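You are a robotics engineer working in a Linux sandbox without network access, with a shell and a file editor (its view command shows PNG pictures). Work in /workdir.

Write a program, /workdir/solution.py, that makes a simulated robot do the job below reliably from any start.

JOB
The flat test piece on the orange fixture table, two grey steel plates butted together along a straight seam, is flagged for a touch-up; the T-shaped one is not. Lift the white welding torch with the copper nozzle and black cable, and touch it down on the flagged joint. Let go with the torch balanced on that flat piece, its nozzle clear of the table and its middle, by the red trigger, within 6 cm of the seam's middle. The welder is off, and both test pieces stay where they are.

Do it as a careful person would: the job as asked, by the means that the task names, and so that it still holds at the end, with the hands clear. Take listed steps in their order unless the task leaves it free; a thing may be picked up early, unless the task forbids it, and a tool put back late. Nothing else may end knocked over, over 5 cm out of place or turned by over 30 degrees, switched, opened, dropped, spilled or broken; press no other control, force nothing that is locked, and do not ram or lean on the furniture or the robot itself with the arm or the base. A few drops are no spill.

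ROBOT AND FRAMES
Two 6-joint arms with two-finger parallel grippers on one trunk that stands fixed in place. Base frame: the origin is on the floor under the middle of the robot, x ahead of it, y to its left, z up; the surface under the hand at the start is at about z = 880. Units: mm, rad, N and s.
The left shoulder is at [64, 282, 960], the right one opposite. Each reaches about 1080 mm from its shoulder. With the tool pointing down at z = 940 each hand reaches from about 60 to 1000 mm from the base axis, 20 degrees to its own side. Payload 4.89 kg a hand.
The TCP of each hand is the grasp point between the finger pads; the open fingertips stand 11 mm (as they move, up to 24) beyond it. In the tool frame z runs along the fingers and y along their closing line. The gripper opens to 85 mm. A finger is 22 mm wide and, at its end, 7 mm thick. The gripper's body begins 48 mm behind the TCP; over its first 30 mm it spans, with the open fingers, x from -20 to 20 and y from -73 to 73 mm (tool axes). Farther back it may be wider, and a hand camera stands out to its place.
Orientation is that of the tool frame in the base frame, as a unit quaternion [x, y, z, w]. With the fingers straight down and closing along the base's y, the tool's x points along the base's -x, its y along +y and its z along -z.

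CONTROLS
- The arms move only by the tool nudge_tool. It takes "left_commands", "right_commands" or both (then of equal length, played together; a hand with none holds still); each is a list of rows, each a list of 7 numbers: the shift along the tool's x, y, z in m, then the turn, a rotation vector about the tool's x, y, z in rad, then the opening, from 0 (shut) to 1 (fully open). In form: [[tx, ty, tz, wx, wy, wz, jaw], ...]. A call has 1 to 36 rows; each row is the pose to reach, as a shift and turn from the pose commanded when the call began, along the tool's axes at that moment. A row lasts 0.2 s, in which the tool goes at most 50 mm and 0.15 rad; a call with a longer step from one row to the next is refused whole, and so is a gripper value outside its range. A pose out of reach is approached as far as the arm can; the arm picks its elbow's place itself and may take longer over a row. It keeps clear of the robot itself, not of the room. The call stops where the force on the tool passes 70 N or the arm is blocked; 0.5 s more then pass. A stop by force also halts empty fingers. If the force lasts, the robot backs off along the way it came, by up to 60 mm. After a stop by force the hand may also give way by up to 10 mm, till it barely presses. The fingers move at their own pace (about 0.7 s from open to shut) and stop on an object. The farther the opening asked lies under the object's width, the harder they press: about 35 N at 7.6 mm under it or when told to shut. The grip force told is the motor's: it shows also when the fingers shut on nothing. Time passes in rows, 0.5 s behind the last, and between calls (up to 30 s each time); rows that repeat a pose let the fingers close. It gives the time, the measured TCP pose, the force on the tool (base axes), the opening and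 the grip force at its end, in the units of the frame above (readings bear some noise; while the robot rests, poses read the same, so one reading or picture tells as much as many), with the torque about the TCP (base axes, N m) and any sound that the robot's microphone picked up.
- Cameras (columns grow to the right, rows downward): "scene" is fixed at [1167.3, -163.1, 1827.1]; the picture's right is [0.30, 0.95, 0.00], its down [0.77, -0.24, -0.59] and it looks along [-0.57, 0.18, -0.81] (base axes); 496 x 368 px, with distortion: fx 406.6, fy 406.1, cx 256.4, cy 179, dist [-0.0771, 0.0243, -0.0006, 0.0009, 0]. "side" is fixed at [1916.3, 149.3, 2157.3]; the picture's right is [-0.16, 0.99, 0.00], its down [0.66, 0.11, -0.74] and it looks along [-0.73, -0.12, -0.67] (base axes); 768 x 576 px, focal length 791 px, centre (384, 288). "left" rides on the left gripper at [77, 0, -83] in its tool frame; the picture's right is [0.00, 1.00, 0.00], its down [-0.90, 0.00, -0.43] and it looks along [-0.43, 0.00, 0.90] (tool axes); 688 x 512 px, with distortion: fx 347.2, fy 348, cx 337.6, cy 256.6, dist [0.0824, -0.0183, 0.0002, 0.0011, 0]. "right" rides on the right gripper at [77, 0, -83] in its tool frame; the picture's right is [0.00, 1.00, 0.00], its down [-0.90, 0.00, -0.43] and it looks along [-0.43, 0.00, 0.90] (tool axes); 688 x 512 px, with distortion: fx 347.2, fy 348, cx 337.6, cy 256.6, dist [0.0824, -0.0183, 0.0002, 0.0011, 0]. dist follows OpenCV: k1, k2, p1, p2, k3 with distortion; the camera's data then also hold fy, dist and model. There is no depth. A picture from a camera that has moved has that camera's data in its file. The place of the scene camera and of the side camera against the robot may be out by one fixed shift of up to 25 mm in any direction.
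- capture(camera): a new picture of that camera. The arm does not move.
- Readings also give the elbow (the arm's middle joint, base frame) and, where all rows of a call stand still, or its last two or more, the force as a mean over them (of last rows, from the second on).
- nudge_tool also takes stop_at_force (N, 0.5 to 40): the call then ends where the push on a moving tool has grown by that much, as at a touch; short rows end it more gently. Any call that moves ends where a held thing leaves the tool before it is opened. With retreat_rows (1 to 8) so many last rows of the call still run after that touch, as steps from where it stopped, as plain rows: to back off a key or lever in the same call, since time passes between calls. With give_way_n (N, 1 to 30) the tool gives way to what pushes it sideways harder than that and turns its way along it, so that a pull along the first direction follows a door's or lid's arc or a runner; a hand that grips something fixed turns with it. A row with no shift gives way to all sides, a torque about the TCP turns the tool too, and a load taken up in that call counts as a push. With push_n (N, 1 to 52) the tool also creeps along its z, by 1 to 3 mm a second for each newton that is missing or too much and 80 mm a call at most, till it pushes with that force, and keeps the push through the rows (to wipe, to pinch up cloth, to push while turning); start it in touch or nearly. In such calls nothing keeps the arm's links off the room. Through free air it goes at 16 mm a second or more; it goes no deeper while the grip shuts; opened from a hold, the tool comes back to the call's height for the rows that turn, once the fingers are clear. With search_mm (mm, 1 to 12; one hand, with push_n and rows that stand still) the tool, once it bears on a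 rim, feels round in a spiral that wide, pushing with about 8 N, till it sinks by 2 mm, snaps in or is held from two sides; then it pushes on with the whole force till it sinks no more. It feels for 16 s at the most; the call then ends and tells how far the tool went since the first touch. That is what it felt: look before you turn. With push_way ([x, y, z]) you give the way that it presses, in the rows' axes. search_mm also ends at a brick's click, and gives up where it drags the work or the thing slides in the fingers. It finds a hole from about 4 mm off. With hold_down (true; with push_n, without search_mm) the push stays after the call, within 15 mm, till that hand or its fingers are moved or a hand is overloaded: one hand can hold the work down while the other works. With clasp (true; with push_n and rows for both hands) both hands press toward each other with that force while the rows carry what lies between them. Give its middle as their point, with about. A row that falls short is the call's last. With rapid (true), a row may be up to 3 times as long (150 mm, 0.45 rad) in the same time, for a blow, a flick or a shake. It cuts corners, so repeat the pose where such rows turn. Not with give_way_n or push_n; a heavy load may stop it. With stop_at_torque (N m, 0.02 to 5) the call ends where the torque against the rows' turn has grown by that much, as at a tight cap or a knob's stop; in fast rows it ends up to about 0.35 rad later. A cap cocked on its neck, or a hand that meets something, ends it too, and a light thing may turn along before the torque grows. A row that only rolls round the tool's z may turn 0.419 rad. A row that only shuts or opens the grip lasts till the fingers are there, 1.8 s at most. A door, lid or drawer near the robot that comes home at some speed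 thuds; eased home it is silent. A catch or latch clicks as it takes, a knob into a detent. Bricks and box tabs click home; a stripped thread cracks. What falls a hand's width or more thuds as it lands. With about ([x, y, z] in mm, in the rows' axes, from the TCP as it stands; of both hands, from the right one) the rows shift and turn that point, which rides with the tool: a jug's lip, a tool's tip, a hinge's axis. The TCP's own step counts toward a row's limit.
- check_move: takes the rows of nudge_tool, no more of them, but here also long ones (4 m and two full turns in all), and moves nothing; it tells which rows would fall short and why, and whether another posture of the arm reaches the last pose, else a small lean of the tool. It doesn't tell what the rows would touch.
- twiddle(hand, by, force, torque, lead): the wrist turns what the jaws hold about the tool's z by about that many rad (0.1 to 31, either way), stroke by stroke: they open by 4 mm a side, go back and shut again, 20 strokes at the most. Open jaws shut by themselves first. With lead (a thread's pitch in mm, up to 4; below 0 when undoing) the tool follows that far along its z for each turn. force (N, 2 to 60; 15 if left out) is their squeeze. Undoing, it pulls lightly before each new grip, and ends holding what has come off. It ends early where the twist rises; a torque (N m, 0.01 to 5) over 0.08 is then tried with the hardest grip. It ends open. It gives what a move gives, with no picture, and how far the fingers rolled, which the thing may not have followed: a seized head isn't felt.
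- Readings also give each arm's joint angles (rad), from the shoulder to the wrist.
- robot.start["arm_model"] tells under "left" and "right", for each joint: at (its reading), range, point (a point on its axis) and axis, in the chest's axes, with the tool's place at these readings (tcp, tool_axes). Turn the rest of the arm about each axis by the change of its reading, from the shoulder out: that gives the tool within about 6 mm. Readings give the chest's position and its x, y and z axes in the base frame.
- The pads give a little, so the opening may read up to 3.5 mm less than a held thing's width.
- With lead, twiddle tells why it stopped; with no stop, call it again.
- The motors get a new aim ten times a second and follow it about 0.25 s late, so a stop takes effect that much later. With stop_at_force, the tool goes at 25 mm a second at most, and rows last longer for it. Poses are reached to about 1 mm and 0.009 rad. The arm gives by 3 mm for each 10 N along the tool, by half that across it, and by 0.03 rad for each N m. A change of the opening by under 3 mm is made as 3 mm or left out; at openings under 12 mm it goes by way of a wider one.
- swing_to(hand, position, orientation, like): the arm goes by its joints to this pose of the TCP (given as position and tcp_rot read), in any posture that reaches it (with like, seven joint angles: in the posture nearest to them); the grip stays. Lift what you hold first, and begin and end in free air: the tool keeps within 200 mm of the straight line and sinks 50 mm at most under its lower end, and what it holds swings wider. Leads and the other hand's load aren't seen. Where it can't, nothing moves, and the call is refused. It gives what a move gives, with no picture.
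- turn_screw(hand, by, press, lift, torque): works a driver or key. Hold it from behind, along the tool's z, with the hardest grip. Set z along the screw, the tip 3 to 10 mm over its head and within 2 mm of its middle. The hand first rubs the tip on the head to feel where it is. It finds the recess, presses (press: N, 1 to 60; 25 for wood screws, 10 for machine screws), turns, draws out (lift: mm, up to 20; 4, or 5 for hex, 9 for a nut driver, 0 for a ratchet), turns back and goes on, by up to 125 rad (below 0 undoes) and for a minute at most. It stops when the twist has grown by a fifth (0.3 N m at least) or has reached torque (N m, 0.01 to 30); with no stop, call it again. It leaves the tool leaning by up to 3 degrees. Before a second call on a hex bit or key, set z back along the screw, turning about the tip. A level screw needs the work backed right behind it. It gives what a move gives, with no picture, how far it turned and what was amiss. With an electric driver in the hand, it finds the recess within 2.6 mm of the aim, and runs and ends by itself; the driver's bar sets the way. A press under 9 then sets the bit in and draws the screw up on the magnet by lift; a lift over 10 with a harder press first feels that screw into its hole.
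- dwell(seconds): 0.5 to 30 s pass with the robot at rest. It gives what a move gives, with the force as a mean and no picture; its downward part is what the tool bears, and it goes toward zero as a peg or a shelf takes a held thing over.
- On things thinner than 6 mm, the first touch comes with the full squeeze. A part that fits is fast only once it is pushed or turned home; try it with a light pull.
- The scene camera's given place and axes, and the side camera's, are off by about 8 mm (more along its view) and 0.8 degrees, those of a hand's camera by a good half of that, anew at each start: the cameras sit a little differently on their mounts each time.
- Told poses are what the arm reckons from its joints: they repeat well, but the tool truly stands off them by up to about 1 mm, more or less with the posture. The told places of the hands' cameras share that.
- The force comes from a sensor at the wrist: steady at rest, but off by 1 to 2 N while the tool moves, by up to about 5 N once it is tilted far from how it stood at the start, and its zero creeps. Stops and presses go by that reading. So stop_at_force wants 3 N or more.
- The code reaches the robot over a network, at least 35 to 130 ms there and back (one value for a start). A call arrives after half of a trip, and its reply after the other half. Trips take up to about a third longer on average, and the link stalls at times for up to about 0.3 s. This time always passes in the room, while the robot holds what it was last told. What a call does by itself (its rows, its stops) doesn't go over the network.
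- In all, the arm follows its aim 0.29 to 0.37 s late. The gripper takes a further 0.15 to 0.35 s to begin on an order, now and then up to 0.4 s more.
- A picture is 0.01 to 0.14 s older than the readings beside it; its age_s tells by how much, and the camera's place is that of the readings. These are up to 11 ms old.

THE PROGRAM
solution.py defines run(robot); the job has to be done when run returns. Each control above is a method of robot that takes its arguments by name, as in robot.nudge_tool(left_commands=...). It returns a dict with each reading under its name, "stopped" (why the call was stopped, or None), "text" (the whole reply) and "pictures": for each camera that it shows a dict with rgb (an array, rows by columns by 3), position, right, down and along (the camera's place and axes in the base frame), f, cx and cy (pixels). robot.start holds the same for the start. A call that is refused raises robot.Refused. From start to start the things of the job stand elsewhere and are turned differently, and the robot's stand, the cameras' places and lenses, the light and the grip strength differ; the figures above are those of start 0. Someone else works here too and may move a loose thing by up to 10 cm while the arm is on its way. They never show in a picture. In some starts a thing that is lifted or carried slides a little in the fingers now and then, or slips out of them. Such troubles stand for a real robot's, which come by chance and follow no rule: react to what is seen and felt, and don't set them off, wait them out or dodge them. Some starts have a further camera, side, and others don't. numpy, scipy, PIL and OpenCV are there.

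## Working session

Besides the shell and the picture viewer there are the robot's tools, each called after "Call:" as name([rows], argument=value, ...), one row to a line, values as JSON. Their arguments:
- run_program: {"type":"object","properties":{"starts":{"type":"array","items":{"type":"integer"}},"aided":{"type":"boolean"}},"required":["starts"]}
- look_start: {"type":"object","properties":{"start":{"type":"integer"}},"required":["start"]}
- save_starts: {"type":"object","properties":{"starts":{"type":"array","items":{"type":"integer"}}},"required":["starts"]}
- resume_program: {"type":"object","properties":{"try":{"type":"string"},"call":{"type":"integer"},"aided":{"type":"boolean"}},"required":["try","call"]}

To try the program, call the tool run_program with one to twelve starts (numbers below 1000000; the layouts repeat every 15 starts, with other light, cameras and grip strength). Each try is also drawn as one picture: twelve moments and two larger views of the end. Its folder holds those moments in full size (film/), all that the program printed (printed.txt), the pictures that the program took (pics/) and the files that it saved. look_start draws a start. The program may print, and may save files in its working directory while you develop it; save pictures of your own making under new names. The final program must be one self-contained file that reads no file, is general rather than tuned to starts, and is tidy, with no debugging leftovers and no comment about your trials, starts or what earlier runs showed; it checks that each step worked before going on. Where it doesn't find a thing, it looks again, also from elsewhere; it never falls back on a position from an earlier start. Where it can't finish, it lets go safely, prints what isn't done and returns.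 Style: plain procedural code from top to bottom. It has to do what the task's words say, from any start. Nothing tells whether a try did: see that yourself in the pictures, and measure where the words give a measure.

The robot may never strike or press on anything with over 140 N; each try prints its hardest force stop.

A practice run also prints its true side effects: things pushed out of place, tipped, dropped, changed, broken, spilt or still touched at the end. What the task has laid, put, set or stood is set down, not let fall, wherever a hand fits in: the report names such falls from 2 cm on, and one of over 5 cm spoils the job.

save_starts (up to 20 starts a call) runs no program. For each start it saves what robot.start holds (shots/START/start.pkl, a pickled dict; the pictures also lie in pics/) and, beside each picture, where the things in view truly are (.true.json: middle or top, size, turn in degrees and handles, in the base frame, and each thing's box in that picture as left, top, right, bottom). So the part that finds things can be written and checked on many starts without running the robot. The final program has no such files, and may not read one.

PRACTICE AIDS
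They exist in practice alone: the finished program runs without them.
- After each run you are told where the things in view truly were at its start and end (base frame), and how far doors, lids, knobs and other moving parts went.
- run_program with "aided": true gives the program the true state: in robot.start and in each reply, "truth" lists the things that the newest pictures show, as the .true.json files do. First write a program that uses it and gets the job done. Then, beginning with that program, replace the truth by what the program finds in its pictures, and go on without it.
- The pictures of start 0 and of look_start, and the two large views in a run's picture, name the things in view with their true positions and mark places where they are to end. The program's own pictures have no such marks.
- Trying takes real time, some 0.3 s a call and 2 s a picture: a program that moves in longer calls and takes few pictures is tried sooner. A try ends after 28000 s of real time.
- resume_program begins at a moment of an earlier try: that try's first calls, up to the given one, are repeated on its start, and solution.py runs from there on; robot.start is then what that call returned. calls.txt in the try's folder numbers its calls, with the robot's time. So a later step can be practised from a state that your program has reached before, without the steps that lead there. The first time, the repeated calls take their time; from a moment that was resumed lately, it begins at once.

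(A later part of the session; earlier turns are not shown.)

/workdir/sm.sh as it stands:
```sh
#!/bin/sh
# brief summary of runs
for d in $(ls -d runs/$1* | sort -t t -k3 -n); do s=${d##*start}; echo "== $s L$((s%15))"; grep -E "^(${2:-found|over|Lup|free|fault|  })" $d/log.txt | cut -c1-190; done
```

Call:
run_program(starts=[53,54,45,46,49,50,51,52,55,56,57], aided=true)

```text
start 53: the program ran to its end; ended at 136 s after 72 calls; force stops 0; side effects: none; picture: runs/033_start53/film.png
truly, at the start (base frame, mm): welding torch middle [869.0, -264.0, 896.0], turned -50.0 degrees; butt joint test piece middle [471.0, 11.0, 884.0], turned 36.0 degrees; toggle clamp arm middle [630.0, -485.0, 1013.0], turned to -0.1 degrees (shut -3.0, open 78.0); clamp piston rod middle [540.0, -485.0, 968.0], slid to -0.1 (shut -4.0, open 50.0); welding torch nozzle middle [834.0, -403.0, 896.0], turned -50.0 degrees; steel beam workpiece middle [722.0, 165.0, 925.0], turned -90.0 degrees; clamp piston rod middle [890.0, -485.0, 968.0], slid to -0.1 (shut -4.0, open 50.0); side pusher pad middle [807.0, -565.0, 930.0], slid to 1.0 (shut -22.0, open 3.0); T-joint test piece middle [495.0, 340.0, 902.0], turned -90.0 degrees; welding torch trigger middle [880.0, -225.0, 896.0], slid to -0.0 (shut 0.0, open 4.0); toggle clamp arm middle [980.0, -485.0, 1013.0], turned to -0.1 degrees (shut -3.0, open 78.0); side pusher pad middle [807.0, -85.0, 930.0], slid to 1.0 (shut -22.0, open 3.0); side pusher pad middle [765.0, -698.0, 930.0], slid to 0.9 (shut -22.0, open 3.0); side pusher pad middle [807.0, 375.0, 930.0], slid to 1.0 (shut -22.0, open 3.0); clamp valve lever middle [309.0, -356.0, 848.0], turned to 50.0 degrees (shut -50.0, open 50.0); end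 pusher pad middle [687.0, -765.0, 929.0], slid to 0.8 (shut -22.0, open 3.0)
truly, at the end (base frame, mm): welding torch middle [451.0, 12.0, 904.0], turned -67.0 degrees; butt joint test piece middle [471.0, 11.0, 884.0], turned 36.0 degrees; toggle clamp arm middle [631.0, 745.0, 1013.0], turned to -0.1 degrees (shut -3.0, open 78.0); toggle clamp arm middle [630.0, -485.0, 1013.0], turned to -0.1 degrees (shut -3.0, open 78.0); clamp piston rod middle [540.0, 745.0, 968.0], slid to -0.1 (shut -4.0, open 50.0); clamp piston rod middle [540.0, -485.0, 968.0], slid to -0.1 (shut -4.0, open 50.0); clamp piston rod middle [890.0, 745.0, 968.0], slid to -0.1 (shut -4.0, open 50.0); side pusher pad middle [807.0, 820.0, 930.0], slid to 1.0 (shut -22.0, open 3.0); clamp piston rod middle [890.0, -485.0, 968.0], slid to -0.1 (shut -4.0, open 50.0); side pusher pad middle [807.0, -565.0, 930.0], slid to 1.0 (shut -22.0, open 3.0); side pusher pad middle [807.0, 375.0, 930.0], slid to 1.0 (shut -22.0, open 3.0); side pusher pad middle [807.0, -85.0, 930.0], slid to 1.0 (shut -22.0, open 3.0); T-joint test piece middle [495.0, 340.0, 902.0], turned -90.0 degrees; welding torch nozzle middle [377.0, -112.0, 899.0], turned -66.0 degrees; toggle clamp arm middle [981.0, 745.0, 1013.0], turned to -0.1 degrees (shut -3.0, open 78.0)
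truly, parts that move: toggle clamp arm turns from -3 (shut) to 78 (open) degrees: -0.1 at the start, -0.1 to -0.1 on the way, -0.1 at the end; clamp piston rod slides from -4 (shut) to 50 (open) mm: -0.1 at the start, -0.1 to -0.1 on the way, -0.1 at the end; side pusher pad slides from -22 (shut) to 3 (open) mm: 1 at the start, 0.9 to 1 on the way, 1 at the end; welding torch trigger slides from 0 (shut) to 4 (open) mm: -0 at the start, -0 to -0 on the way, -0 at the end; toggle clamp arm turns from -3 (shut) to 78 (open) degrees: -0.1 at the start, -0.1 to -0.1 on the way, -0.1 at the end; clamp valve lever turns from -50 (shut) to 50 (open) degrees: 50 at the start, 50 to 50 on the way, 50 at the end; end pusher pad slides from -22 (shut) to 3 (open) mm: 0.8 at the start, 0.8 to 0.8 on the way, 0.8 at the end; side pusher valve lever turns from -50 (shut) to 50 (open) degrees: 50 at the start, 50 to 50 on the way, 50 at the end

start 54: the program ran to its end; ended at 117 s after 63 calls; force stops 0; side effects: none; picture: runs/033_start54/film.png
truly, at the start (base frame, mm): welding torch middle [819.0, -213.0, 896.0], turned -50.0 degrees; butt joint test piece middle [517.0, 48.0, 884.0], turned 79.0 degrees; toggle clamp arm middle [580.0, -435.0, 1013.0], turned to -0.1 degrees (shut -3.0, open 78.0); clamp piston rod middle [490.0, -435.0, 968.0], slid to -0.1 (shut -4.0, open 50.0); steel beam workpiece middle [672.0, 215.0, 925.0], turned -90.0 degrees; clamp piston rod middle [840.0, -435.0, 968.0], slid to -0.1 (shut -4.0, open 50.0); welding torch nozzle middle [784.0, -353.0, 896.0], turned -50.0 degrees; side pusher pad middle [757.0, -515.0, 930.0], slid to 1.0 (shut -22.0, open 3.0); toggle clamp arm middle [930.0, -435.0, 1013.0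], turned to -0.1 degrees (shut -3.0, open 78.0); side pusher pad middle [757.0, -35.0, 930.0], slid to 1.0 (shut -22.0, open 3.0); welding torch trigger middle [830.0, -175.0, 896.0], slid to -0.0 (shut 0.0, open 4.0); side pusher pad middle [715.0, -648.0, 930.0], slid to 0.9 (shut -22.0, open 3.0); T-joint test piece middle [445.0, 390.0, 902.0], turned -90.0 degrees; end pusher pad middle [637.0, -715.0, 929.0], slid to 0.8 (shut -22.0, open 3.0); side pusher pad middle [757.0, 425.0, 930.0], slid to 1.0 (shut -22.0, open 3.0)
truly, at the end (base frame, mm): welding torch middle [494.0, 44.0, 903.0], turned -49.0 degrees; butt joint test piece middle [517.0, 48.0, 884.0], turned 79.0 degrees; toggle clamp arm middle [580.0, -435.0, 1013.0], turned to -0.1 degrees (shut -3.0, open 78.0); toggle clamp arm middle [581.0, 795.0, 1013.0], turned to -0.1 degrees (shut -3.0, open 78.0); clamp piston rod middle [490.0, -435.0, 968.0], slid to -0.1 (shut -4.0, open 50.0); clamp piston rod middle [490.0, 795.0, 968.0], slid to -0.1 (shut -4.0, open 50.0); clamp piston rod middle [840.0, -435.0, 968.0], slid to -0.1 (shut -4.0, open 50.0); side pusher pad middle [757.0, -515.0, 930.0], slid to 1.0 (shut -22.0, open 3.0); side pusher pad middle [757.0, 425.0, 930.0], slid to 1.0 (shut -22.0, open 3.0); clamp piston rod middle [840.0, 795.0, 968.0], slid to -0.1 (shut -4.0, open 50.0); toggle clamp arm middle [930.0, -435.0, 1013.0], turned to -0.1 degrees (shut -3.0, open 78.0); side pusher pad middle [757.0, 870.0, 930.0], slid to 1.0 (shut -22.0, open 3.0); welding torch nozzle middle [462.0, -97.0, 902.0], turned -49.0 degrees; T-joint test piece middle [445.0, 390.0, 902.0], turned -90.0 degrees; toggle clamp arm middle [931.0, 795.0, 1013.0], turned to -0.1 degrees (shut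 -3.0, open 78.0); side pusher pad middle [757.0, -35.0, 930.0], slid to 1.0 (shut -22.0, open 3.0)
truly, parts that move: toggle clamp arm turns from -3 (shut) to 78 (open) degrees: -0.1 at the start, -0.1 to -0.1 on the way, -0.1 at the end; clamp piston rod slides from -4 (shut) to 50 (open) mm: -0.1 at the start, -0.1 to -0.1 on the way, -0.1 at the end; side pusher pad slides from -22 (shut) to 3 (open) mm: 1 at the start, 0.8 to 1 on the way, 1 at the end; toggle clamp arm turns from -3 (shut) to 78 (open) degrees: -0.1 at the start, -0.1 to -0.1 on the way, -0.1 at the end; welding torch trigger slides from 0 (shut) to 4 (open) mm: -0 at the start, -0 to -0 on the way, -0 at the end; end pusher pad slides from -22 (shut) to 3 (open) mm: 0.8 at the start, 0.8 to 0.8 on the way, 0.8 at the end; side pusher valve lever turns from -50 (shut) to 50 (open) degrees: 50 at the start, 50 to 50 on the way, 50 at the end; toggle clamp arm turns from -3 (shut) to 78 (open) degrees: -0.1 at the start, -0.1 to -0.1 on the way, -0.1 at the end

start 45: the program ran to its end; ended at 121 s after 63 calls; force stops 0; side effects: none; picture: runs/033_start45/film.png
truly, at the start (base frame, mm): welding torch middle [869.0, -164.0, 896.0], turned -50.0 degrees; butt joint test piece middle [447.0, 124.0, 884.0], turned 12.0 degrees; toggle clamp arm middle [631.0, -385.0, 1013.0], turned to -0.1 degrees (shut -3.0, open 78.0); clamp piston rod middle [540.0, -385.0, 968.0], slid to -0.1 (shut -4.0, open 50.0); steel beam workpiece middle [722.0, 265.0, 925.0], turned -90.0 degrees; T-joint test piece middle [495.0, 440.0, 902.0], turned -90.0 degrees; clamp valve lever middle [309.0, -256.0, 848.0], turned to 50.0 degrees (shut -50.0, open 50.0); side pusher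 pad middle [807.0, 15.0, 930.0], slid to 1.0 (shut -22.0, open 3.0); side pusher valve lever middle [309.0, -101.0, 848.0], turned to 50.0 degrees (shut -50.0, open 50.0); end pusher valve lever middle [309.0, -449.0, 848.0], turned to -50.0 degrees (shut -50.0, open 50.0); side pusher pad middle [807.0, 475.0, 930.0], slid to 1.0 (shut -22.0, open 3.0); welding torch nozzle middle [834.0, -303.0, 896.0], turned -50.0 degrees; side pusher pad middle [807.0, -465.0, 930.0], slid to 1.0 (shut -22.0, open 3.0)
truly, at the end (base frame, mm): welding torch middle [428.0, 130.0, 904.0], turned -70.0 degrees; butt joint test piece middle [447.0, 124.0, 884.0], turned 12.0 degrees; toggle clamp arm middle [631.0, -385.0, 1013.0], turned to -0.1 degrees (shut -3.0, open 78.0); clamp piston rod middle [540.0, -385.0, 968.0], slid to -0.1 (shut -4.0, open 50.0); toggle clamp arm middle [631.0, 845.0, 1013.0], turned to -0.1 degrees (shut -3.0, open 78.0); clamp piston rod middle [540.0, 845.0, 968.0], slid to -0.1 (shut -4.0, open 50.0); side pusher pad middle [807.0, -465.0, 930.0], slid to 1.0 (shut -22.0, open 3.0); side pusher pad middle [807.0, 475.0, 930.0], slid to 1.0 (shut -22.0, open 3.0); T-joint test piece middle [495.0, 440.0, 902.0], turned -90.0 degrees; clamp piston rod middle [890.0, -385.0, 968.0], slid to -0.1 (shut -4.0, open 50.0); side pusher pad middle [765.0, -598.0, 930.0], slid to 0.9 (shut -22.0, open 3.0); toggle clamp arm middle [981.0, -385.0, 1013.0], turned to -0.1 degrees (shut -3.0, open 78.0); end pusher pad middle [687.0, -665.0, 929.0], slid to 0.8 (shut -22.0, open 3.0)
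truly, parts that move: toggle clamp arm turns from -3 (shut) to 78 (open) degrees: -0.1 at the start, -0.1 to -0.1 on the way, -0.1 at the end; clamp piston rod slides from -4 (shut) to 50 (open) mm: -0.1 at the start, -0.1 to -0.1 on the way, -0.1 at the end; clamp valve lever turns from -50 (shut) to 50 (open) degrees: 50 at the start, 50 to 50 on the way, 50 at the end; side pusher pad slides from -22 (shut) to 3 (open) mm: 1 at the start, 0.9 to 1 on the way, 0.9 at the end; side pusher valve lever turns from -50 (shut) to 50 (open) degrees: 50 at the start, 50 to 50 on the way, 50 at the end; end pusher valve lever turns from -50 (shut) to 50 (open) degrees: -50 at the start, -50 to -50 on the way, -50 at the end; toggle clamp arm turns from -3 (shut) to 78 (open) degrees: -0.1 at the start, -0.1 to -0.1 on the way, -0.1 at the end; toggle clamp arm turns from -3 (shut) to 78 (open) degrees: -0.1 at the start, -0.1 to -0.1 on the way, -0.1 at the end

start 46: the program ran to its end; ended at 121 s after 63 calls; force stops 0; side effects: none; picture: runs/033_start46/film.png
truly, at the start (base frame, mm): welding torch middle [819.0, -163.0, 896.0], turned -50.0 degrees; butt joint test piece middle [501.0, 199.0, 884.0], turned -34.0 degrees; toggle clamp arm middle [581.0, -385.0, 1013.0], turned to -0.1 degrees (shut -3.0, open 78.0); clamp piston rod middle [490.0, -385.0, 968.0], slid to -0.1 (shut -4.0, open 50.0); steel beam workpiece middle [671.0, 265.0, 925.0], turned -90.0 degrees; welding torch nozzle middle [784.0, -303.0, 896.0], turned -50.0 degrees; side pusher pad middle [757.0, 15.0, 930.0], slid to 1.0 (shut -22.0, open 3.0); T-joint test piece middle [445.0, 440.0, 902.0], turned -90.0 degrees; welding torch trigger middle [830.0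, -125.0, 896.0], slid to -0.0 (shut 0.0, open 4.0); clamp valve lever middle [259.0, -256.0, 848.0], turned to 50.0 degrees (shut -50.0, open 50.0); side pusher valve lever middle [259.0, -101.0, 848.0], turned to 50.0 degrees (shut -50.0, open 50.0); clamp piston rod middle [840.0, -385.0, 968.0], slid to -0.1 (shut -4.0, open 50.0); side pusher pad middle [757.0, -465.0, 930.0], slid to 1.0 (shut -22.0, open 3.0); side pusher pad middle [757.0, 475.0, 930.0], slid to 1.0 (shut -22.0, open 3.0); end pusher valve lever middle [259.0, -449.0, 848.0], turned to -50.0 degrees (shut -50.0, open 50.0)
truly, at the end (base frame, mm): welding torch middle [481.0, 192.0, 903.0], turned -50.0 degrees; butt joint test piece middle [501.0, 199.0, 884.0], turned -34.0 degrees; toggle clamp arm middle [581.0, -385.0, 1013.0], turned to -0.1 degrees (shut -3.0, open 78.0); clamp piston rod middle [490.0, -385.0, 968.0], slid to -0.1 (shut -4.0, open 50.0); toggle clamp arm middle [581.0, 845.0, 1013.0], turned to -0.1 degrees (shut -3.0, open 78.0); clamp piston rod middle [840.0, -385.0, 968.0], slid to -0.1 (shut -4.0, open 50.0); side pusher pad middle [757.0, -465.0, 930.0], slid to 1.0 (shut -22.0, open 3.0); clamp piston rod middle [490.0, 845.0, 968.0], slid to -0.1 (shut -4.0, open 50.0); side pusher pad middle [757.0, 475.0, 930.0], slid to 1.0 (shut -22.0, open 3.0); toggle clamp arm middle [931.0, -385.0, 1013.0], turned to -0.1 degrees (shut -3.0, open 78.0); T-joint test piece middle [445.0, 440.0, 902.0], turned -90.0 degrees; side pusher pad middle [715.0, -598.0, 930.0], slid to 0.9 (shut -22.0, open 3.0); clamp piston rod middle [840.0, 845.0, 968.0], slid to -0.1 (shut -4.0, open 50.0); end pusher pad middle [637.0, -665.0, 929.0], slid to 0.8 (shut -22.0, open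 3.0); side pusher pad middle [757.0, 920.0, 930.0], slid to 1.0 (shut -22.0, open 3.0); toggle clamp arm middle [931.0, 845.0, 1013.0], turned to -0.1 degrees (shut -3.0, open 78.0)
truly, parts that move: toggle clamp arm turns from -3 (shut) to 78 (open) degrees: -0.1 at the start, -0.1 to -0.1 on the way, -0.1 at the end; clamp piston rod slides from -4 (shut) to 50 (open) mm: -0.1 at the start, -0.1 to -0.1 on the way, -0.1 at the end; side pusher pad slides from -22 (shut) to 3 (open) mm: 1 at the start, 0.8 to 1 on the way, 1 at the end; welding torch trigger slides from 0 (shut) to 4 (open) mm: -0 at the start, -0 to -0 on the way, -0 at the end; clamp valve lever turns from -50 (shut) to 50 (open) degrees: 50 at the start, 50 to 50 on the way, 50 at the end; side pusher valve lever turns from -50 (shut) to 50 (open) degrees: 50 at the start, 50 to 50 on the way, 50 at the end; end pusher valve lever turns from -50 (shut) to 50 (open) degrees: -50 at the start, -50 to -50 on the way, -50 at the end; toggle clamp arm turns from -3 (shut) to 78 (open) degrees: -0.1 at the start, -0.1 to -0.1 on the way, -0.1 at the end

start 49: the program ran to its end; ended at 115 s after 59 calls; force stops 0; side effects: none; picture: runs/033_start49/film.png
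truly, at the start (base frame, mm): welding torch middle [819.0, -263.0, 896.0], turned -50.0 degrees; butt joint test piece middle [398.0, -45.0, 884.0], turned -132.0 degrees; toggle clamp arm middle [580.0, -485.0, 1013.0], turned to -0.1 degrees (shut -3.0, open 78.0); clamp piston rod middle [490.0, -485.0, 968.0], slid to -0.1 (shut -4.0, open 50.0); welding torch nozzle middle [784.0, -403.0, 896.0], turned -50.0 degrees; clamp piston rod middle [840.0, -485.0, 968.0], slid to -0.1 (shut -4.0, open 50.0); side pusher pad middle [757.0, -565.0, 930.0], slid to 1.0 (shut -22.0, open 3.0); toggle clamp arm middle [930.0, -485.0, 1013.0], turned to -0.1 degrees (shut -3.0, open 78.0); welding torch trigger middle [830.0, -225.0, 896.0], slid to -0.0 (shut 0.0, open 4.0); steel beam workpiece middle [672.0, 165.0, 925.0], turned -90.0 degrees; side pusher pad middle [715.0, -698.0, 930.0], slid to 0.9 (shut -22.0, open 3.0); side pusher pad middle [757.0, -85.0, 930.0], slid to 1.0 (shut -22.0, open 3.0); T-joint test piece middle [445.0, 340.0, 902.0], turned -90.0 degrees; end pusher pad middle [637.0, -765.0, 929.0], slid to 0.8 (shut -22.0, open 3.0)
truly, at the end (base frame, mm): welding torch middle [377.0, -42.0, 903.0], turned -73.0 degrees; butt joint test piece middle [398.0, -45.0, 884.0], turned -132.0 degrees; toggle clamp arm middle [581.0, 745.0, 1013.0], turned to -0.1 degrees (shut -3.0, open 78.0); toggle clamp arm middle [580.0, -485.0, 1013.0], turned to -0.1 degrees (shut -3.0, open 78.0); clamp piston rod middle [490.0, 745.0, 968.0], slid to -0.1 (shut -4.0, open 50.0); clamp piston rod middle [490.0, -485.0, 968.0], slid to -0.1 (shut -4.0, open 50.0); clamp piston rod middle [840.0, 745.0, 968.0], slid to -0.1 (shut -4.0, open 50.0); clamp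 piston rod middle [840.0, -485.0, 968.0], slid to -0.1 (shut -4.0, open 50.0); side pusher pad middle [757.0, -565.0, 930.0], slid to 1.0 (shut -22.0, open 3.0); side pusher pad middle [757.0, -85.0, 930.0], slid to 1.0 (shut -22.0, open 3.0); side pusher pad middle [757.0, 375.0, 930.0], slid to 1.0 (shut -22.0, open 3.0); toggle clamp arm middle [930.0, -485.0, 1013.0], turned to -0.1 degrees (shut -3.0, open 78.0); T-joint test piece middle [445.0, 340.0, 902.0], turned -90.0 degrees
truly, parts that move: toggle clamp arm turns from -3 (shut) to 78 (open) degrees: -0.1 at the start, -0.1 to -0.1 on the way, -0.1 at the end; clamp piston rod slides from -4 (shut) to 50 (open) mm: -0.1 at the start, -0.1 to -0.1 on the way, -0.1 at the end; side pusher pad slides from -22 (shut) to 3 (open) mm: 1 at the start, 0.9 to 1 on the way, 1 at the end; toggle clamp arm turns from -3 (shut) to 78 (open) degrees: -0.1 at the start, -0.1 to -0.1 on the way, -0.1 at the end; welding torch trigger slides from 0 (shut) to 4 (open) mm: -0 at the start, -0 to -0 on the way, -0 at the end; end pusher pad slides from -22 (shut) to 3 (open) mm: 0.8 at the start, 0.8 to 0.8 on the way, 0.8 at the end; side pusher valve lever turns from -50 (shut) to 50 (open) degrees: 50 at the start, 50 to 50 on the way, 50 at the end; clamp valve lever turns from -50 (shut) to 50 (open) degrees: 50 at the start, 50 to 50 on the way, 50 at the end

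start 50: the program ran to its end; ended at 178 s after 93 calls; force stops 0; side effects: none; picture: runs/033_start50/film.png
truly, at the start (base frame, mm): welding torch middle [869.0, -214.0, 896.0], turned -50.0 degrees; butt joint test piece middle [550.0, 171.0, 884.0], turned -162.0 degrees; steel beam workpiece middle [722.0, 215.0, 925.0], turned -90.0 degrees; T-joint test piece middle [495.0, 390.0, 902.0], turned -90.0 degrees; toggle clamp arm middle [630.0, -435.0, 1013.0], turned to -0.1 degrees (shut -3.0, open 78.0); clamp piston rod middle [540.0, -435.0, 968.0], slid to -0.1 (shut -4.0, open 50.0); side pusher valve lever middle [309.0, -151.0, 848.0], turned to 50.0 degrees (shut -50.0, open 50.0); side pusher pad middle [807.0, -35.0, 930.0], slid to 1.0 (shut -22.0, open 3.0); side pusher pad middle [807.0, 425.0, 930.0], slid to 1.0 (shut -22.0, open 3.0); clamp valve lever middle [309.0, -306.0, 848.0], turned to 50.0 degrees (shut -50.0, open 50.0); welding torch nozzle middle [834.0, -353.0, 896.0], turned -50.0 degrees; welding torch trigger middle [880.0, -175.0, 896.0], slid to -0.0 (shut 0.0, open 4.0)
truly, at the end (base frame, mm): welding torch middle [530.0, 159.0, 904.0], turned -50.0 degrees; butt joint test piece middle [550.0, 171.0, 884.0], turned -162.0 degrees; toggle clamp arm middle [630.0, -435.0, 1013.0], turned to -0.1 degrees (shut -3.0, open 78.0); toggle clamp arm middle [631.0, 795.0, 1013.0], turned to -0.1 degrees (shut -3.0, open 78.0); clamp piston rod middle [540.0, -435.0, 968.0], slid to -0.1 (shut -4.0, open 50.0); clamp piston rod middle [540.0, 795.0, 968.0], slid to -0.1 (shut -4.0, open 50.0); clamp piston rod middle [890.0, -435.0, 968.0], slid to -0.1 (shut -4.0, open 50.0); side pusher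 pad middle [807.0, 425.0, 930.0], slid to 1.0 (shut -22.0, open 3.0); T-joint test piece middle [495.0, 390.0, 902.0], turned -90.0 degrees; clamp piston rod middle [890.0, 795.0, 968.0], slid to -0.1 (shut -4.0, open 50.0); side pusher pad middle [807.0, 870.0, 930.0], slid to 1.0 (shut -22.0, open 3.0); toggle clamp arm middle [980.0, -435.0, 1013.0], turned to -0.1 degrees (shut -3.0, open 78.0)
truly, parts that move: toggle clamp arm turns from -3 (shut) to 78 (open) degrees: -0.1 at the start, -0.1 to -0.1 on the way, -0.1 at the end; clamp piston rod slides from -4 (shut) to 50 (open) mm: -0.1 at the start, -0.1 to -0.1 on the way, -0.1 at the end; side pusher valve lever turns from -50 (shut) to 50 (open) degrees: 50 at the start, 50 to 50 on the way, 50 at the end; side pusher pad slides from -22 (shut) to 3 (open) mm: 1 at the start, 0.8 to 1 on the way, 1 at the end; clamp valve lever turns from -50 (shut) to 50 (open) degrees: 50 at the start, 50 to 50 on the way, 50 at the end; welding torch trigger slides from 0 (shut) to 4 (open) mm: -0 at the start, -0 to -0 on the way, -0 at the end; toggle clamp arm turns from -3 (shut) to 78 (open) degrees: -0.1 at the start, -0.1 to -0.1 on the way, -0.1 at the end; toggle clamp arm turns from -3 (shut) to 78 (open) degrees: -0.1 at the start, -0.1 to -0.1 on the way, -0.1 at the end

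start 51: the program ran to its end; ended at 118 s after 59 calls; force stops 0; side effects: none; picture: runs/033_start51/film.png
truly, at the start (base frame, mm): welding torch middle [869.0, -214.0, 896.0], turned -50.0 degrees; butt joint test piece middle [590.0, 234.0, 884.0], turned -169.0 degrees; steel beam workpiece middle [722.0, 215.0, 925.0], turned -90.0 degrees; toggle clamp arm middle [630.0, -435.0, 1013.0], turned to -0.1 degrees (shut -3.0, open 78.0); clamp piston rod middle [540.0, -435.0, 968.0], slid to -0.1 (shut -4.0, open 50.0); T-joint test piece middle [495.0, 390.0, 902.0], turned -90.0 degrees; side pusher pad middle [807.0, 425.0, 930.0], slid to 1.0 (shut -22.0, open 3.0); side pusher valve lever middle [309.0, -151.0, 848.0], turned to 50.0 degrees (shut -50.0, open 50.0); clamp valve lever middle [309.0, -306.0, 848.0], turned to 50.0 degrees (shut -50.0, open 50.0); side pusher pad middle [807.0, -35.0, 930.0], slid to 1.0 (shut -22.0, open 3.0)
truly, at the end (base frame, mm): welding torch middle [550.0, 229.0, 904.0], turned -44.0 degrees; butt joint test piece middle [590.0, 234.0, 884.0], turned -169.0 degrees; toggle clamp arm middle [630.0, -435.0, 1013.0], turned to -0.1 degrees (shut -3.0, open 78.0); clamp piston rod middle [540.0, -435.0, 968.0], slid to -0.1 (shut -4.0, open 50.0); clamp piston rod middle [890.0, -435.0, 968.0], slid to -0.1 (shut -4.0, open 50.0); side pusher pad middle [807.0, -515.0, 930.0], slid to 1.0 (shut -22.0, open 3.0); side pusher pad middle [807.0, 425.0, 930.0], slid to 1.0 (shut -22.0, open 3.0); T-joint test piece middle [495.0, 390.0, 902.0], turned -90.0 degrees; toggle clamp arm middle [980.0, -435.0, 1013.0], turned to -0.1 degrees (shut -3.0, open 78.0); side pusher pad middle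 [765.0, -648.0, 930.0], slid to 0.9 (shut -22.0, open 3.0); side pusher pad middle [807.0, -35.0, 930.0], slid to 1.0 (shut -22.0, open 3.0)
truly, parts that move: toggle clamp arm turns from -3 (shut) to 78 (open) degrees: -0.1 at the start, -0.1 to -0.1 on the way, -0.1 at the end; clamp piston rod slides from -4 (shut) to 50 (open) mm: -0.1 at the start, -0.1 to -0.1 on the way, -0.1 at the end; side pusher pad slides from -22 (shut) to 3 (open) mm: 1 at the start, 0.9 to 1 on the way, 1 at the end; side pusher valve lever turns from -50 (shut) to 50 (open) degrees: 50 at the start, 50 to 50 on the way, 50 at the end; clamp valve lever turns from -50 (shut) to 50 (open) degrees: 50 at the start, 50 to 50 on the way, 50 at the end; toggle clamp arm turns from -3 (shut) to 78 (open) degrees: -0.1 at the start, -0.1 to -0.1 on the way, -0.1 at the end; toggle clamp arm turns from -3 (shut) to 78 (open) degrees: -0.1 at the start, -0.1 to -0.1 on the way, -0.1 at the end; welding torch trigger slides from 0 (shut) to 4 (open) mm: -0 at the start, -0 to -0 on the way, -0 at the end

start 52: the program ran to its end; ended at 132 s after 65 calls; force stops 0; side effects: none; picture: runs/033_start52/film.png
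truly, at the start (base frame, mm): welding torch middle [869.0, -163.0, 896.0], turned -50.0 degrees; butt joint test piece middle [562.0, 271.0, 884.0], turned -100.0 degrees; T-joint test piece middle [495.0, 440.0, 902.0], turned -90.0 degrees; steel beam workpiece middle [721.0, 265.0, 925.0], turned -90.0 degrees; toggle clamp arm middle [631.0, -385.0, 1013.0], turned to -0.1 degrees (shut -3.0, open 78.0); clamp piston rod middle [540.0, -385.0, 968.0], slid to -0.1 (shut -4.0, open 50.0); side pusher pad middle [807.0, 475.0, 930.0], slid to 1.0 (shut -22.0, open 3.0); clamp valve lever middle [309.0, -256.0, 848.0], turned to 50.0 degrees (shut -50.0, open 50.0); side pusher valve lever middle [309.0, -101.0, 848.0], turned to 50.0 degrees (shut -50.0, open 50.0); side pusher pad middle [807.0, 15.0, 930.0], slid to 1.0 (shut -22.0, open 3.0); welding torch nozzle middle [834.0, -303.0, 896.0], turned -50.0 degrees
truly, at the end (base frame, mm): welding torch middle [542.0, 255.0, 904.0], turned -46.0 degrees; butt joint test piece middle [562.0, 271.0, 884.0], turned -100.0 degrees; toggle clamp arm middle [631.0, -385.0, 1013.0], turned to -0.1 degrees (shut -3.0, open 78.0); clamp piston rod middle [540.0, -385.0, 968.0], slid to -0.1 (shut -4.0, open 50.0); toggle clamp arm middle [631.0, 845.0, 1013.0], turned to -0.1 degrees (shut -3.0, open 78.0); clamp piston rod middle [540.0, 845.0, 968.0], slid to -0.1 (shut -4.0, open 50.0); side pusher pad middle [807.0, -465.0, 930.0], slid to 1.0 (shut -22.0, open 3.0); side pusher pad middle [807.0, 475.0, 930.0], slid to 1.0 (shut -22.0, open 3.0); T-joint test piece middle [495.0, 440.0, 902.0], turned -90.0 degrees; clamp piston rod middle [890.0, -385.0, 968.0], slid to -0.1 (shut -4.0, open 50.0); side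 pusher pad middle [765.0, -598.0, 930.0], slid to 0.9 (shut -22.0, open 3.0); toggle clamp arm middle [981.0, -385.0, 1013.0], turned to -0.1 degrees (shut -3.0, open 78.0); clamp piston rod middle [890.0, 845.0, 968.0], slid to -0.1 (shut -4.0, open 50.0); end pusher pad middle [687.0, -665.0, 929.0], slid to 0.8 (shut -22.0, open 3.0); welding torch trigger middle [550.0, 294.0, 905.0], slid to -0.0 (shut 0.0, open 4.0)
truly, parts that move: toggle clamp arm turns from -3 (shut) to 78 (open) degrees: -0.1 at the start, -0.1 to -0.1 on the way, -0.1 at the end; clamp piston rod slides from -4 (shut) to 50 (open) mm: -0.1 at the start, -0.1 to -0.1 on the way, -0.1 at the end; side pusher pad slides from -22 (shut) to 3 (open) mm: 1 at the start, 0.8 to 1 on the way, 0.9 at the end; clamp valve lever turns from -50 (shut) to 50 (open) degrees: 50 at the start, 50 to 50 on the way, 50 at the end; side pusher valve lever turns from -50 (shut) to 50 (open) degrees: 50 at the start, 50 to 50 on the way, 50 at the end; toggle clamp arm turns from -3 (shut) to 78 (open) degrees: -0.1 at the start, -0.1 to -0.1 on the way, -0.1 at the end; toggle clamp arm turns from -3 (shut) to 78 (open) degrees: -0.1 at the start, -0.1 to -0.1 on the way, -0.1 at the end; welding torch trigger slides from 0 (shut) to 4 (open) mm: -0 at the start, -0 to -0 on the way, -0 at the end

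start 55: the program ran to its end; ended at 117 s after 62 calls; force stops 0; side effects: none; picture: runs/033_start55/film.png
truly, at the start (base frame, mm): welding torch middle [869.0, -164.0, 896.0], turned -50.0 degrees; butt joint test piece middle [536.0, 279.0, 884.0], turned 3.0 degrees; toggle clamp arm middle [631.0, -385.0, 1013.0], turned to -0.1 degrees (shut -3.0, open 78.0); clamp piston rod middle [540.0, -385.0, 968.0], slid to -0.1 (shut -4.0, open 50.0); T-joint test piece middle [495.0, 440.0, 902.0], turned -90.0 degrees; steel beam workpiece middle [722.0, 265.0, 925.0], turned -90.0 degrees; clamp valve lever middle [309.0, -256.0, 848.0], turned to 50.0 degrees (shut -50.0, open 50.0); side pusher valve lever middle [309.0, -101.0, 848.0], turned to 50.0 degrees (shut -50.0, open 50.0); welding torch nozzle middle [834.0, -303.0, 896.0], turned -50.0 degrees; side pusher pad middle [807.0, 15.0, 930.0], slid to 1.0 (shut -22.0, open 3.0)
truly, at the end (base frame, mm): welding torch middle [516.0, 271.0, 904.0], turned -51.0 degrees; butt joint test piece middle [536.0, 279.0, 884.0], turned 3.0 degrees; toggle clamp arm middle [631.0, -385.0, 1013.0], turned to -0.1 degrees (shut -3.0, open 78.0); clamp piston rod middle [540.0, -385.0, 968.0], slid to -0.1 (shut -4.0, open 50.0); side pusher pad middle [807.0, -465.0, 930.0], slid to 1.0 (shut -22.0, open 3.0); T-joint test piece middle [495.0, 440.0, 902.0], turned -90.0 degrees; clamp piston rod middle [890.0, -385.0, 968.0], slid to -0.1 (shut -4.0, open 50.0); side pusher pad middle [765.0, -598.0, 930.0], slid to 0.9 (shut -22.0, open 3.0); toggle clamp arm middle [981.0, -385.0, 1013.0], turned to -0.1 degrees (shut -3.0, open 78.0); welding torch trigger middle [528.0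, 309.0, 905.0], slid to -0.0 (shut 0.0, open 4.0); end pusher pad middle [687.0, -665.0, 929.0], slid to 0.8 (shut -22.0, open 3.0)
truly, parts that move: toggle clamp arm turns from -3 (shut) to 78 (open) degrees: -0.1 at the start, -0.1 to -0.1 on the way, -0.1 at the end; clamp piston rod slides from -4 (shut) to 50 (open) mm: -0.1 at the start, -0.1 to -0.1 on the way, -0.1 at the end; clamp valve lever turns from -50 (shut) to 50 (open) degrees: 50 at the start, 50 to 50 on the way, 50 at the end; side pusher valve lever turns from -50 (shut) to 50 (open) degrees: 50 at the start, 50 to 50 on the way, 50 at the end; side pusher pad slides from -22 (shut) to 3 (open) mm: 1 at the start, 0.9 to 1 on the way, 0.9 at the end; toggle clamp arm turns from -3 (shut) to 78 (open) degrees: -0.1 at the start, -0.1 to -0.1 on the way, -0.1 at the end; toggle clamp arm turns from -3 (shut) to 78 (open) degrees: -0.1 at the start, -0.1 to -0.1 on the way, -0.1 at the end; welding torch trigger slides from 0 (shut) to 4 (open) mm: -0 at the start, -0 to -0 on the way, -0 at the end

start 56: the program ran to its end; ended at 122 s after 63 calls; force stops 0; side effects: none; picture: runs/033_start56/film.png
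truly, at the start (base frame, mm): welding torch middle [869.0, -264.0, 896.0], turned -50.0 degrees; butt joint test piece middle [472.0, 115.0, 884.0], turned 58.0 degrees; steel beam workpiece middle [722.0, 165.0, 925.0], turned -90.0 degrees; T-joint test piece middle [495.0, 340.0, 902.0], turned -90.0 degrees; clamp piston rod middle [540.0, -485.0, 968.0], slid to -0.1 (shut -4.0, open 50.0); toggle clamp arm middle [630.0, -485.0, 1013.0], turned to -0.1 degrees (shut -3.0, open 78.0); side pusher valve lever middle [309.0, -201.0, 848.0], turned to 50.0 degrees (shut -50.0, open 50.0); clamp valve lever middle [309.0, -356.0, 848.0], turned to 50.0 degrees (shut -50.0, open 50.0); side pusher pad middle [807.0, -85.0, 930.0], slid to 1.0 (shut -22.0, open 3.0); side pusher pad middle [807.0, 375.0, 930.0], slid to 1.0 (shut -22.0, open 3.0); welding torch nozzle middle [834.0, -403.0, 896.0], turned -50.0 degrees; welding torch trigger middle [880.0, -225.0, 896.0], slid to -0.0 (shut 0.0, open 4.0)
truly, at the end (base frame, mm): welding torch middle [452.0, 113.0, 904.0], turned -65.0 degrees; butt joint test piece middle [472.0, 115.0, 884.0], turned 58.0 degrees; toggle clamp arm middle [631.0, 745.0, 1013.0], turned to -0.1 degrees (shut -3.0, open 78.0); toggle clamp arm middle [630.0, -485.0, 1013.0], turned to -0.1 degrees (shut -3.0, open 78.0); clamp piston rod middle [540.0, 745.0, 968.0], slid to -0.1 (shut -4.0, open 50.0); clamp piston rod middle [540.0, -485.0, 968.0], slid to -0.1 (shut -4.0, open 50.0); clamp piston rod middle [890.0, 745.0, 968.0], slid to -0.1 (shut -4.0, open 50.0); side pusher pad middle [807.0, 820.0, 930.0], slid to 1.0 (shut -22.0, open 3.0); clamp piston rod middle [890.0, -485.0, 968.0], slid to -0.1 (shut -4.0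, open 50.0); side pusher pad middle [807.0, -565.0, 930.0], slid to 1.0 (shut -22.0, open 3.0); side pusher pad middle [807.0, -85.0, 930.0], slid to 1.0 (shut -22.0, open 3.0); side pusher pad middle [807.0, 375.0, 930.0], slid to 1.0 (shut -22.0, open 3.0); T-joint test piece middle [495.0, 340.0, 902.0], turned -90.0 degrees; toggle clamp arm middle [981.0, 745.0, 1013.0], turned to -0.1 degrees (shut -3.0, open 78.0)
truly, parts that move: clamp piston rod slides from -4 (shut) to 50 (open) mm: -0.1 at the start, -0.1 to -0.1 on the way, -0.1 at the end; toggle clamp arm turns from -3 (shut) to 78 (open) degrees: -0.1 at the start, -0.1 to -0.1 on the way, -0.1 at the end; side pusher valve lever turns from -50 (shut) to 50 (open) degrees: 50 at the start, 50 to 50 on the way, 50 at the end; clamp valve lever turns from -50 (shut) to 50 (open) degrees: 50 at the start, 50 to 50 on the way, 50 at the end; side pusher pad slides from -22 (shut) to 3 (open) mm: 1 at the start, 0.8 to 1 on the way, 1 at the end; welding torch trigger slides from 0 (shut) to 4 (open) mm: -0 at the start, -0 to -0 on the way, -0 at the end; toggle clamp arm turns from -3 (shut) to 78 (open) degrees: -0.1 at the start, -0.1 to -0.1 on the way, -0.1 at the end; toggle clamp arm turns from -3 (shut) to 78 (open) degrees: -0.1 at the start, -0.1 to -0.1 on the way, -0.1 at the end

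start 57: the program ran to its end; ended at 123 s after 66 calls; force stops 0; side effects: none; picture: runs/033_start57/film.png
truly, at the start (base frame, mm): welding torch middle [919.0, -214.0, 896.0], turned -50.0 degrees; butt joint test piece middle [526.0, 29.0, 884.0], turned -143.0 degrees; toggle clamp arm middle [680.0, -435.0, 1013.0], turned to -0.1 degrees (shut -3.0, open 78.0); clamp piston rod middle [590.0, -435.0, 968.0], slid to -0.1 (shut -4.0, open 50.0); welding torch nozzle middle [884.0, -353.0, 896.0], turned -50.0 degrees; clamp valve lever middle [359.0, -306.0, 848.0], turned to 50.0 degrees (shut -50.0, open 50.0); side pusher pad middle [857.0, -515.0, 930.0], slid to 1.0 (shut -22.0, open 3.0); side pusher pad middle [857.0, -35.0, 930.0], slid to 1.0 (shut -22.0, open 3.0); clamp piston rod middle [940.0, -435.0, 968.0], slid to -0.1 (shut -4.0, open 50.0); welding torch trigger middle [930.0, -175.0, 896.0], slid to -0.0 (shut 0.0, open 4.0); side pusher valve lever middle [359.0, -151.0, 848.0], turned to 50.0 degrees (shut -50.0, open 50.0); steel beam workpiece middle [772.0, 215.0, 925.0], turned -90.0 degrees; T-joint test piece middle [545.0, 390.0, 902.0], turned -90.0 degrees; end pusher valve lever middle [359.0, -499.0, 848.0], turned to -50.0 degrees (shut -50.0, open 50.0)
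truly, at the end (base frame, mm): welding torch middle [509.0, 37.0, 904.0], turned -65.0 degrees; butt joint test piece middle [526.0, 29.0, 884.0], turned -143.0 degrees; toggle clamp arm middle [680.0, -435.0, 1013.0], turned to -0.1 degrees (shut -3.0, open 78.0); clamp piston rod middle [590.0, -435.0, 968.0], slid to -0.1 (shut -4.0, open 50.0); toggle clamp arm middle [681.0, 795.0, 1013.0], turned to -0.1 degrees (shut -3.0, open 78.0); clamp piston rod middle [590.0, 795.0, 968.0], slid to -0.1 (shut -4.0, open 50.0); T-joint test piece middle [545.0, 390.0, 902.0], turned -90.0 degrees; side pusher pad middle [857.0, -515.0, 930.0], slid to 1.0 (shut -22.0, open 3.0); welding torch nozzle middle [439.0, -89.0, 900.0], turned -65.0 degrees; side pusher pad middle [857.0, 425.0, 930.0], slid to 1.0 (shut -22.0, open 3.0); clamp piston rod middle [940.0, -435.0, 968.0], slid to -0.1 (shut -4.0, open 50.0); clamp valve lever middle [359.0, -306.0, 848.0], turned to 50.0 degrees (shut -50.0, open 50.0)
truly, parts that move: toggle clamp arm turns from -3 (shut) to 78 (open) degrees: -0.1 at the start, -0.1 to -0.1 on the way, -0.1 at the end; clamp piston rod slides from -4 (shut) to 50 (open) mm: -0.1 at the start, -0.1 to -0.1 on the way, -0.1 at the end; clamp valve lever turns from -50 (shut) to 50 (open) degrees: 50 at the start, 50 to 50 on the way, 50 at the end; side pusher pad slides from -22 (shut) to 3 (open) mm: 1 at the start, 0.9 to 1 on the way, 1 at the end; welding torch trigger slides from 0 (shut) to 4 (open) mm: -0 at the start, -0 to -0 on the way, -0 at the end; side pusher valve lever turns from -50 (shut) to 50 (open) degrees: 50 at the start, 50 to 50 on the way, 50 at the end; end pusher valve lever turns from -50 (shut) to 50 (open) degrees: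 -50 at the start, -50 to -50 on the way, -50 at the end; toggle clamp arm turns from -3 (shut) to 78 (open) degrees: -0.1 at the start, -0.1 to -0.1 on the way, -0.1 at the end
```

```bash
cd /workdir && ./sm.sh 033 "found|over|free|fault|  " | cut -c1-175
```

```text
== 45 L0
found 653 445,122,888
over   c33 t72 R 468,297,1046 w36 F 2.9,0.1,-12.0 L 904,641,1084 w22 F 3.5,-5.1,-1.8 T 468,296,1028 ypr 56.8,11.3,10.3 clr 99 nz 990 s5 sag17 g37
free   c57 t111 T 496,189,904 ypr 60.5,0.0,0.0 clr 14 nz 904 d 24
   -19,6,10 461,130,884 14,13,7
fault None
== 46 L1
found 606 501,201,888
over   c34 t74 R 492,374,1050 w36 F -0.2,-0.7,-11.2 L 849,748,1085 w22 F 9.3,-6.7,-2.5 T 491,370,1030 ypr 74.7,19.9,11.0 clr 65 nz 960 s10 sag18 g32
free   c57 t110 T 524,271,906 ypr 80.2,1.4,-2.3 clr 8 nz 899 d 24
   -19,-6,13 517,197,888 9,10,11
fault None
== 49 L4
found 616 396,-46,888
over   c35 t74 R 428,139,1048 w36 F 4.8,4.9,-12.4 L 865,495,1084 w43 F 5.0,-13.6,-3.8 T 427,137,1026 ypr 55.8,13.0,10.3 clr 90 nz 982 s7 sag21 g25
free   c53 t106 T 448,13,908 ypr 56.8,3.0,-0.0 clr 5 nz 896 d 24
   -19,3,7 410,-53,882 7,8,14
fault None
== 50 L5
found 659 550,170,888
fault a move was stopped: stopped in row 18 (right hand): the held thing left the tool; the commanded pose is now the measured one
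over   c65 t133 R 544,348,1049 w36 F -0.5,-0.2,-10.0 L 898,729,1086 w31 F 12.4,-9.8,-5.3 T 543,343,1046 ypr 74.4,12.6,9.8 clr 111 nz 1003 s6 sag1 g23
free   c87 t168 T 573,238,906 ypr 80.3,1.4,-0.6 clr 9 nz 900 d 27
   -21,-11,5 565,167,880 9,10,11
fault None
== 51 L6
found 650 586,232,888
over   c35 t77 R 547,396,1050 w36 F -1.2,-2.8,-11.5 L 888,769,1083 w19 F 14.3,-10.6,-6.3 T 549,400,1028 ypr 77.6,16.5,9.8 clr 76 nz 970 s2 sag21 g40
free   c53 t107 T 586,311,906 ypr 85.5,1.7,-0.6 clr 8 nz 899 d 42
   -40,-6,19 576,243,890 11,9,15
fault None
== 52 L7
found 664 560,271,888
over   c38 t87 R 535,403,1049 w36 F -2.3,-3.9,-13.1 L 906,746,1085 w22 F 13.6,-3.9,-2.2 T 535,400,1028 ypr 73.2,20.3,10.4 clr 61 nz 956 s11 sag18 g34
free   c59 t121 T 581,335,907 ypr 83.6,2.0,0.0 clr 8 nz 899 d 29
   -19,-18,3 578,264,875 13,10,12
fault None
== 53 L8
found 666 469,10,888
fault a move was stopped: stopped in row 8 (right hand): the held thing left the tool; the commanded pose is now the measured one
over   c47 t94 R 495,198,1046 w34 F 4.3,2.5,-10.6 L 915,572,1082 w20 F 5.2,-8.5,-3.3 T 497,199,1017 ypr 58.2,9.0,-1.7 clr 86 nz 980 s3 sag29 g40
free   c66 t126 T 515,74,907 ypr 63.3,2.0,-0.0 clr 8 nz 899 d 24
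   -19,2,10 481,5,882 13,10,13
fault None
== 54 L9
found 603 516,49,888
over   c33 t71 R 522,244,1044 w36 F 0.8,1.3,-12.7 L 840,678,1081 w31 F 9.1,-10.0,-4.8 T 523,244,1026 ypr 78.3,12.9,10.4 clr 90 nz 982 s4 sag18 g28
free   c57 t108 T 536,123,905 ypr 81.4,-0.1,-4.6 clr 11 nz 902 d 26
   -22,-5,7 526,55,883 8,11,9
fault None
== 55 L10
found 659 536,279,888
over   c35 t74 R 519,414,1049 w36 F 0.0,-2.0,-11.1 L 900,756,1084 w23 F 10.9,-5.7,-1.6 T 519,412,1031 ypr 71.2,18.2,10.4 clr 73 nz 967 s7 sag16 g28
free   c56 t106 T 561,348,907 ypr 78.6,2.0,-0.0 clr 8 nz 899 d 25
   -20,-8,16 547,272,890 10,10,11
fault None
== 56 L11
found 666 471,115,888
over   c33 t73 R 488,294,1048 w36 F 4.0,1.2,-10.2 L 918,649,1084 w19 F 4.1,-8.6,-4.2 T 489,295,1033 ypr 59.0,8.2,9.2 clr 116 nz 1007 s1 sag14 g42
free   c57 t111 T 515,177,905 ypr 65.0,0.5,0.0 clr 13 nz 903 d 24
   -20,-1,5 481,108,878 14,13,8
fault None
== 57 L12
found 714 526,28,888
over   c34 t72 R 551,215,1045 w36 F 4.7,5.4,-11.0 L 956,597,1086 w24 F 0.1,-7.3,-0.2 T 551,213,1028 ypr 60.4,13.5,10.3 clr 89 nz 982 s6 sag16 g26
free   c60 t113 T 572,101,906 ypr 65.1,1.5,0.0 clr 9 nz 900 d 23
   -17,8,17 537,31,887 16,12,12
fault None
```

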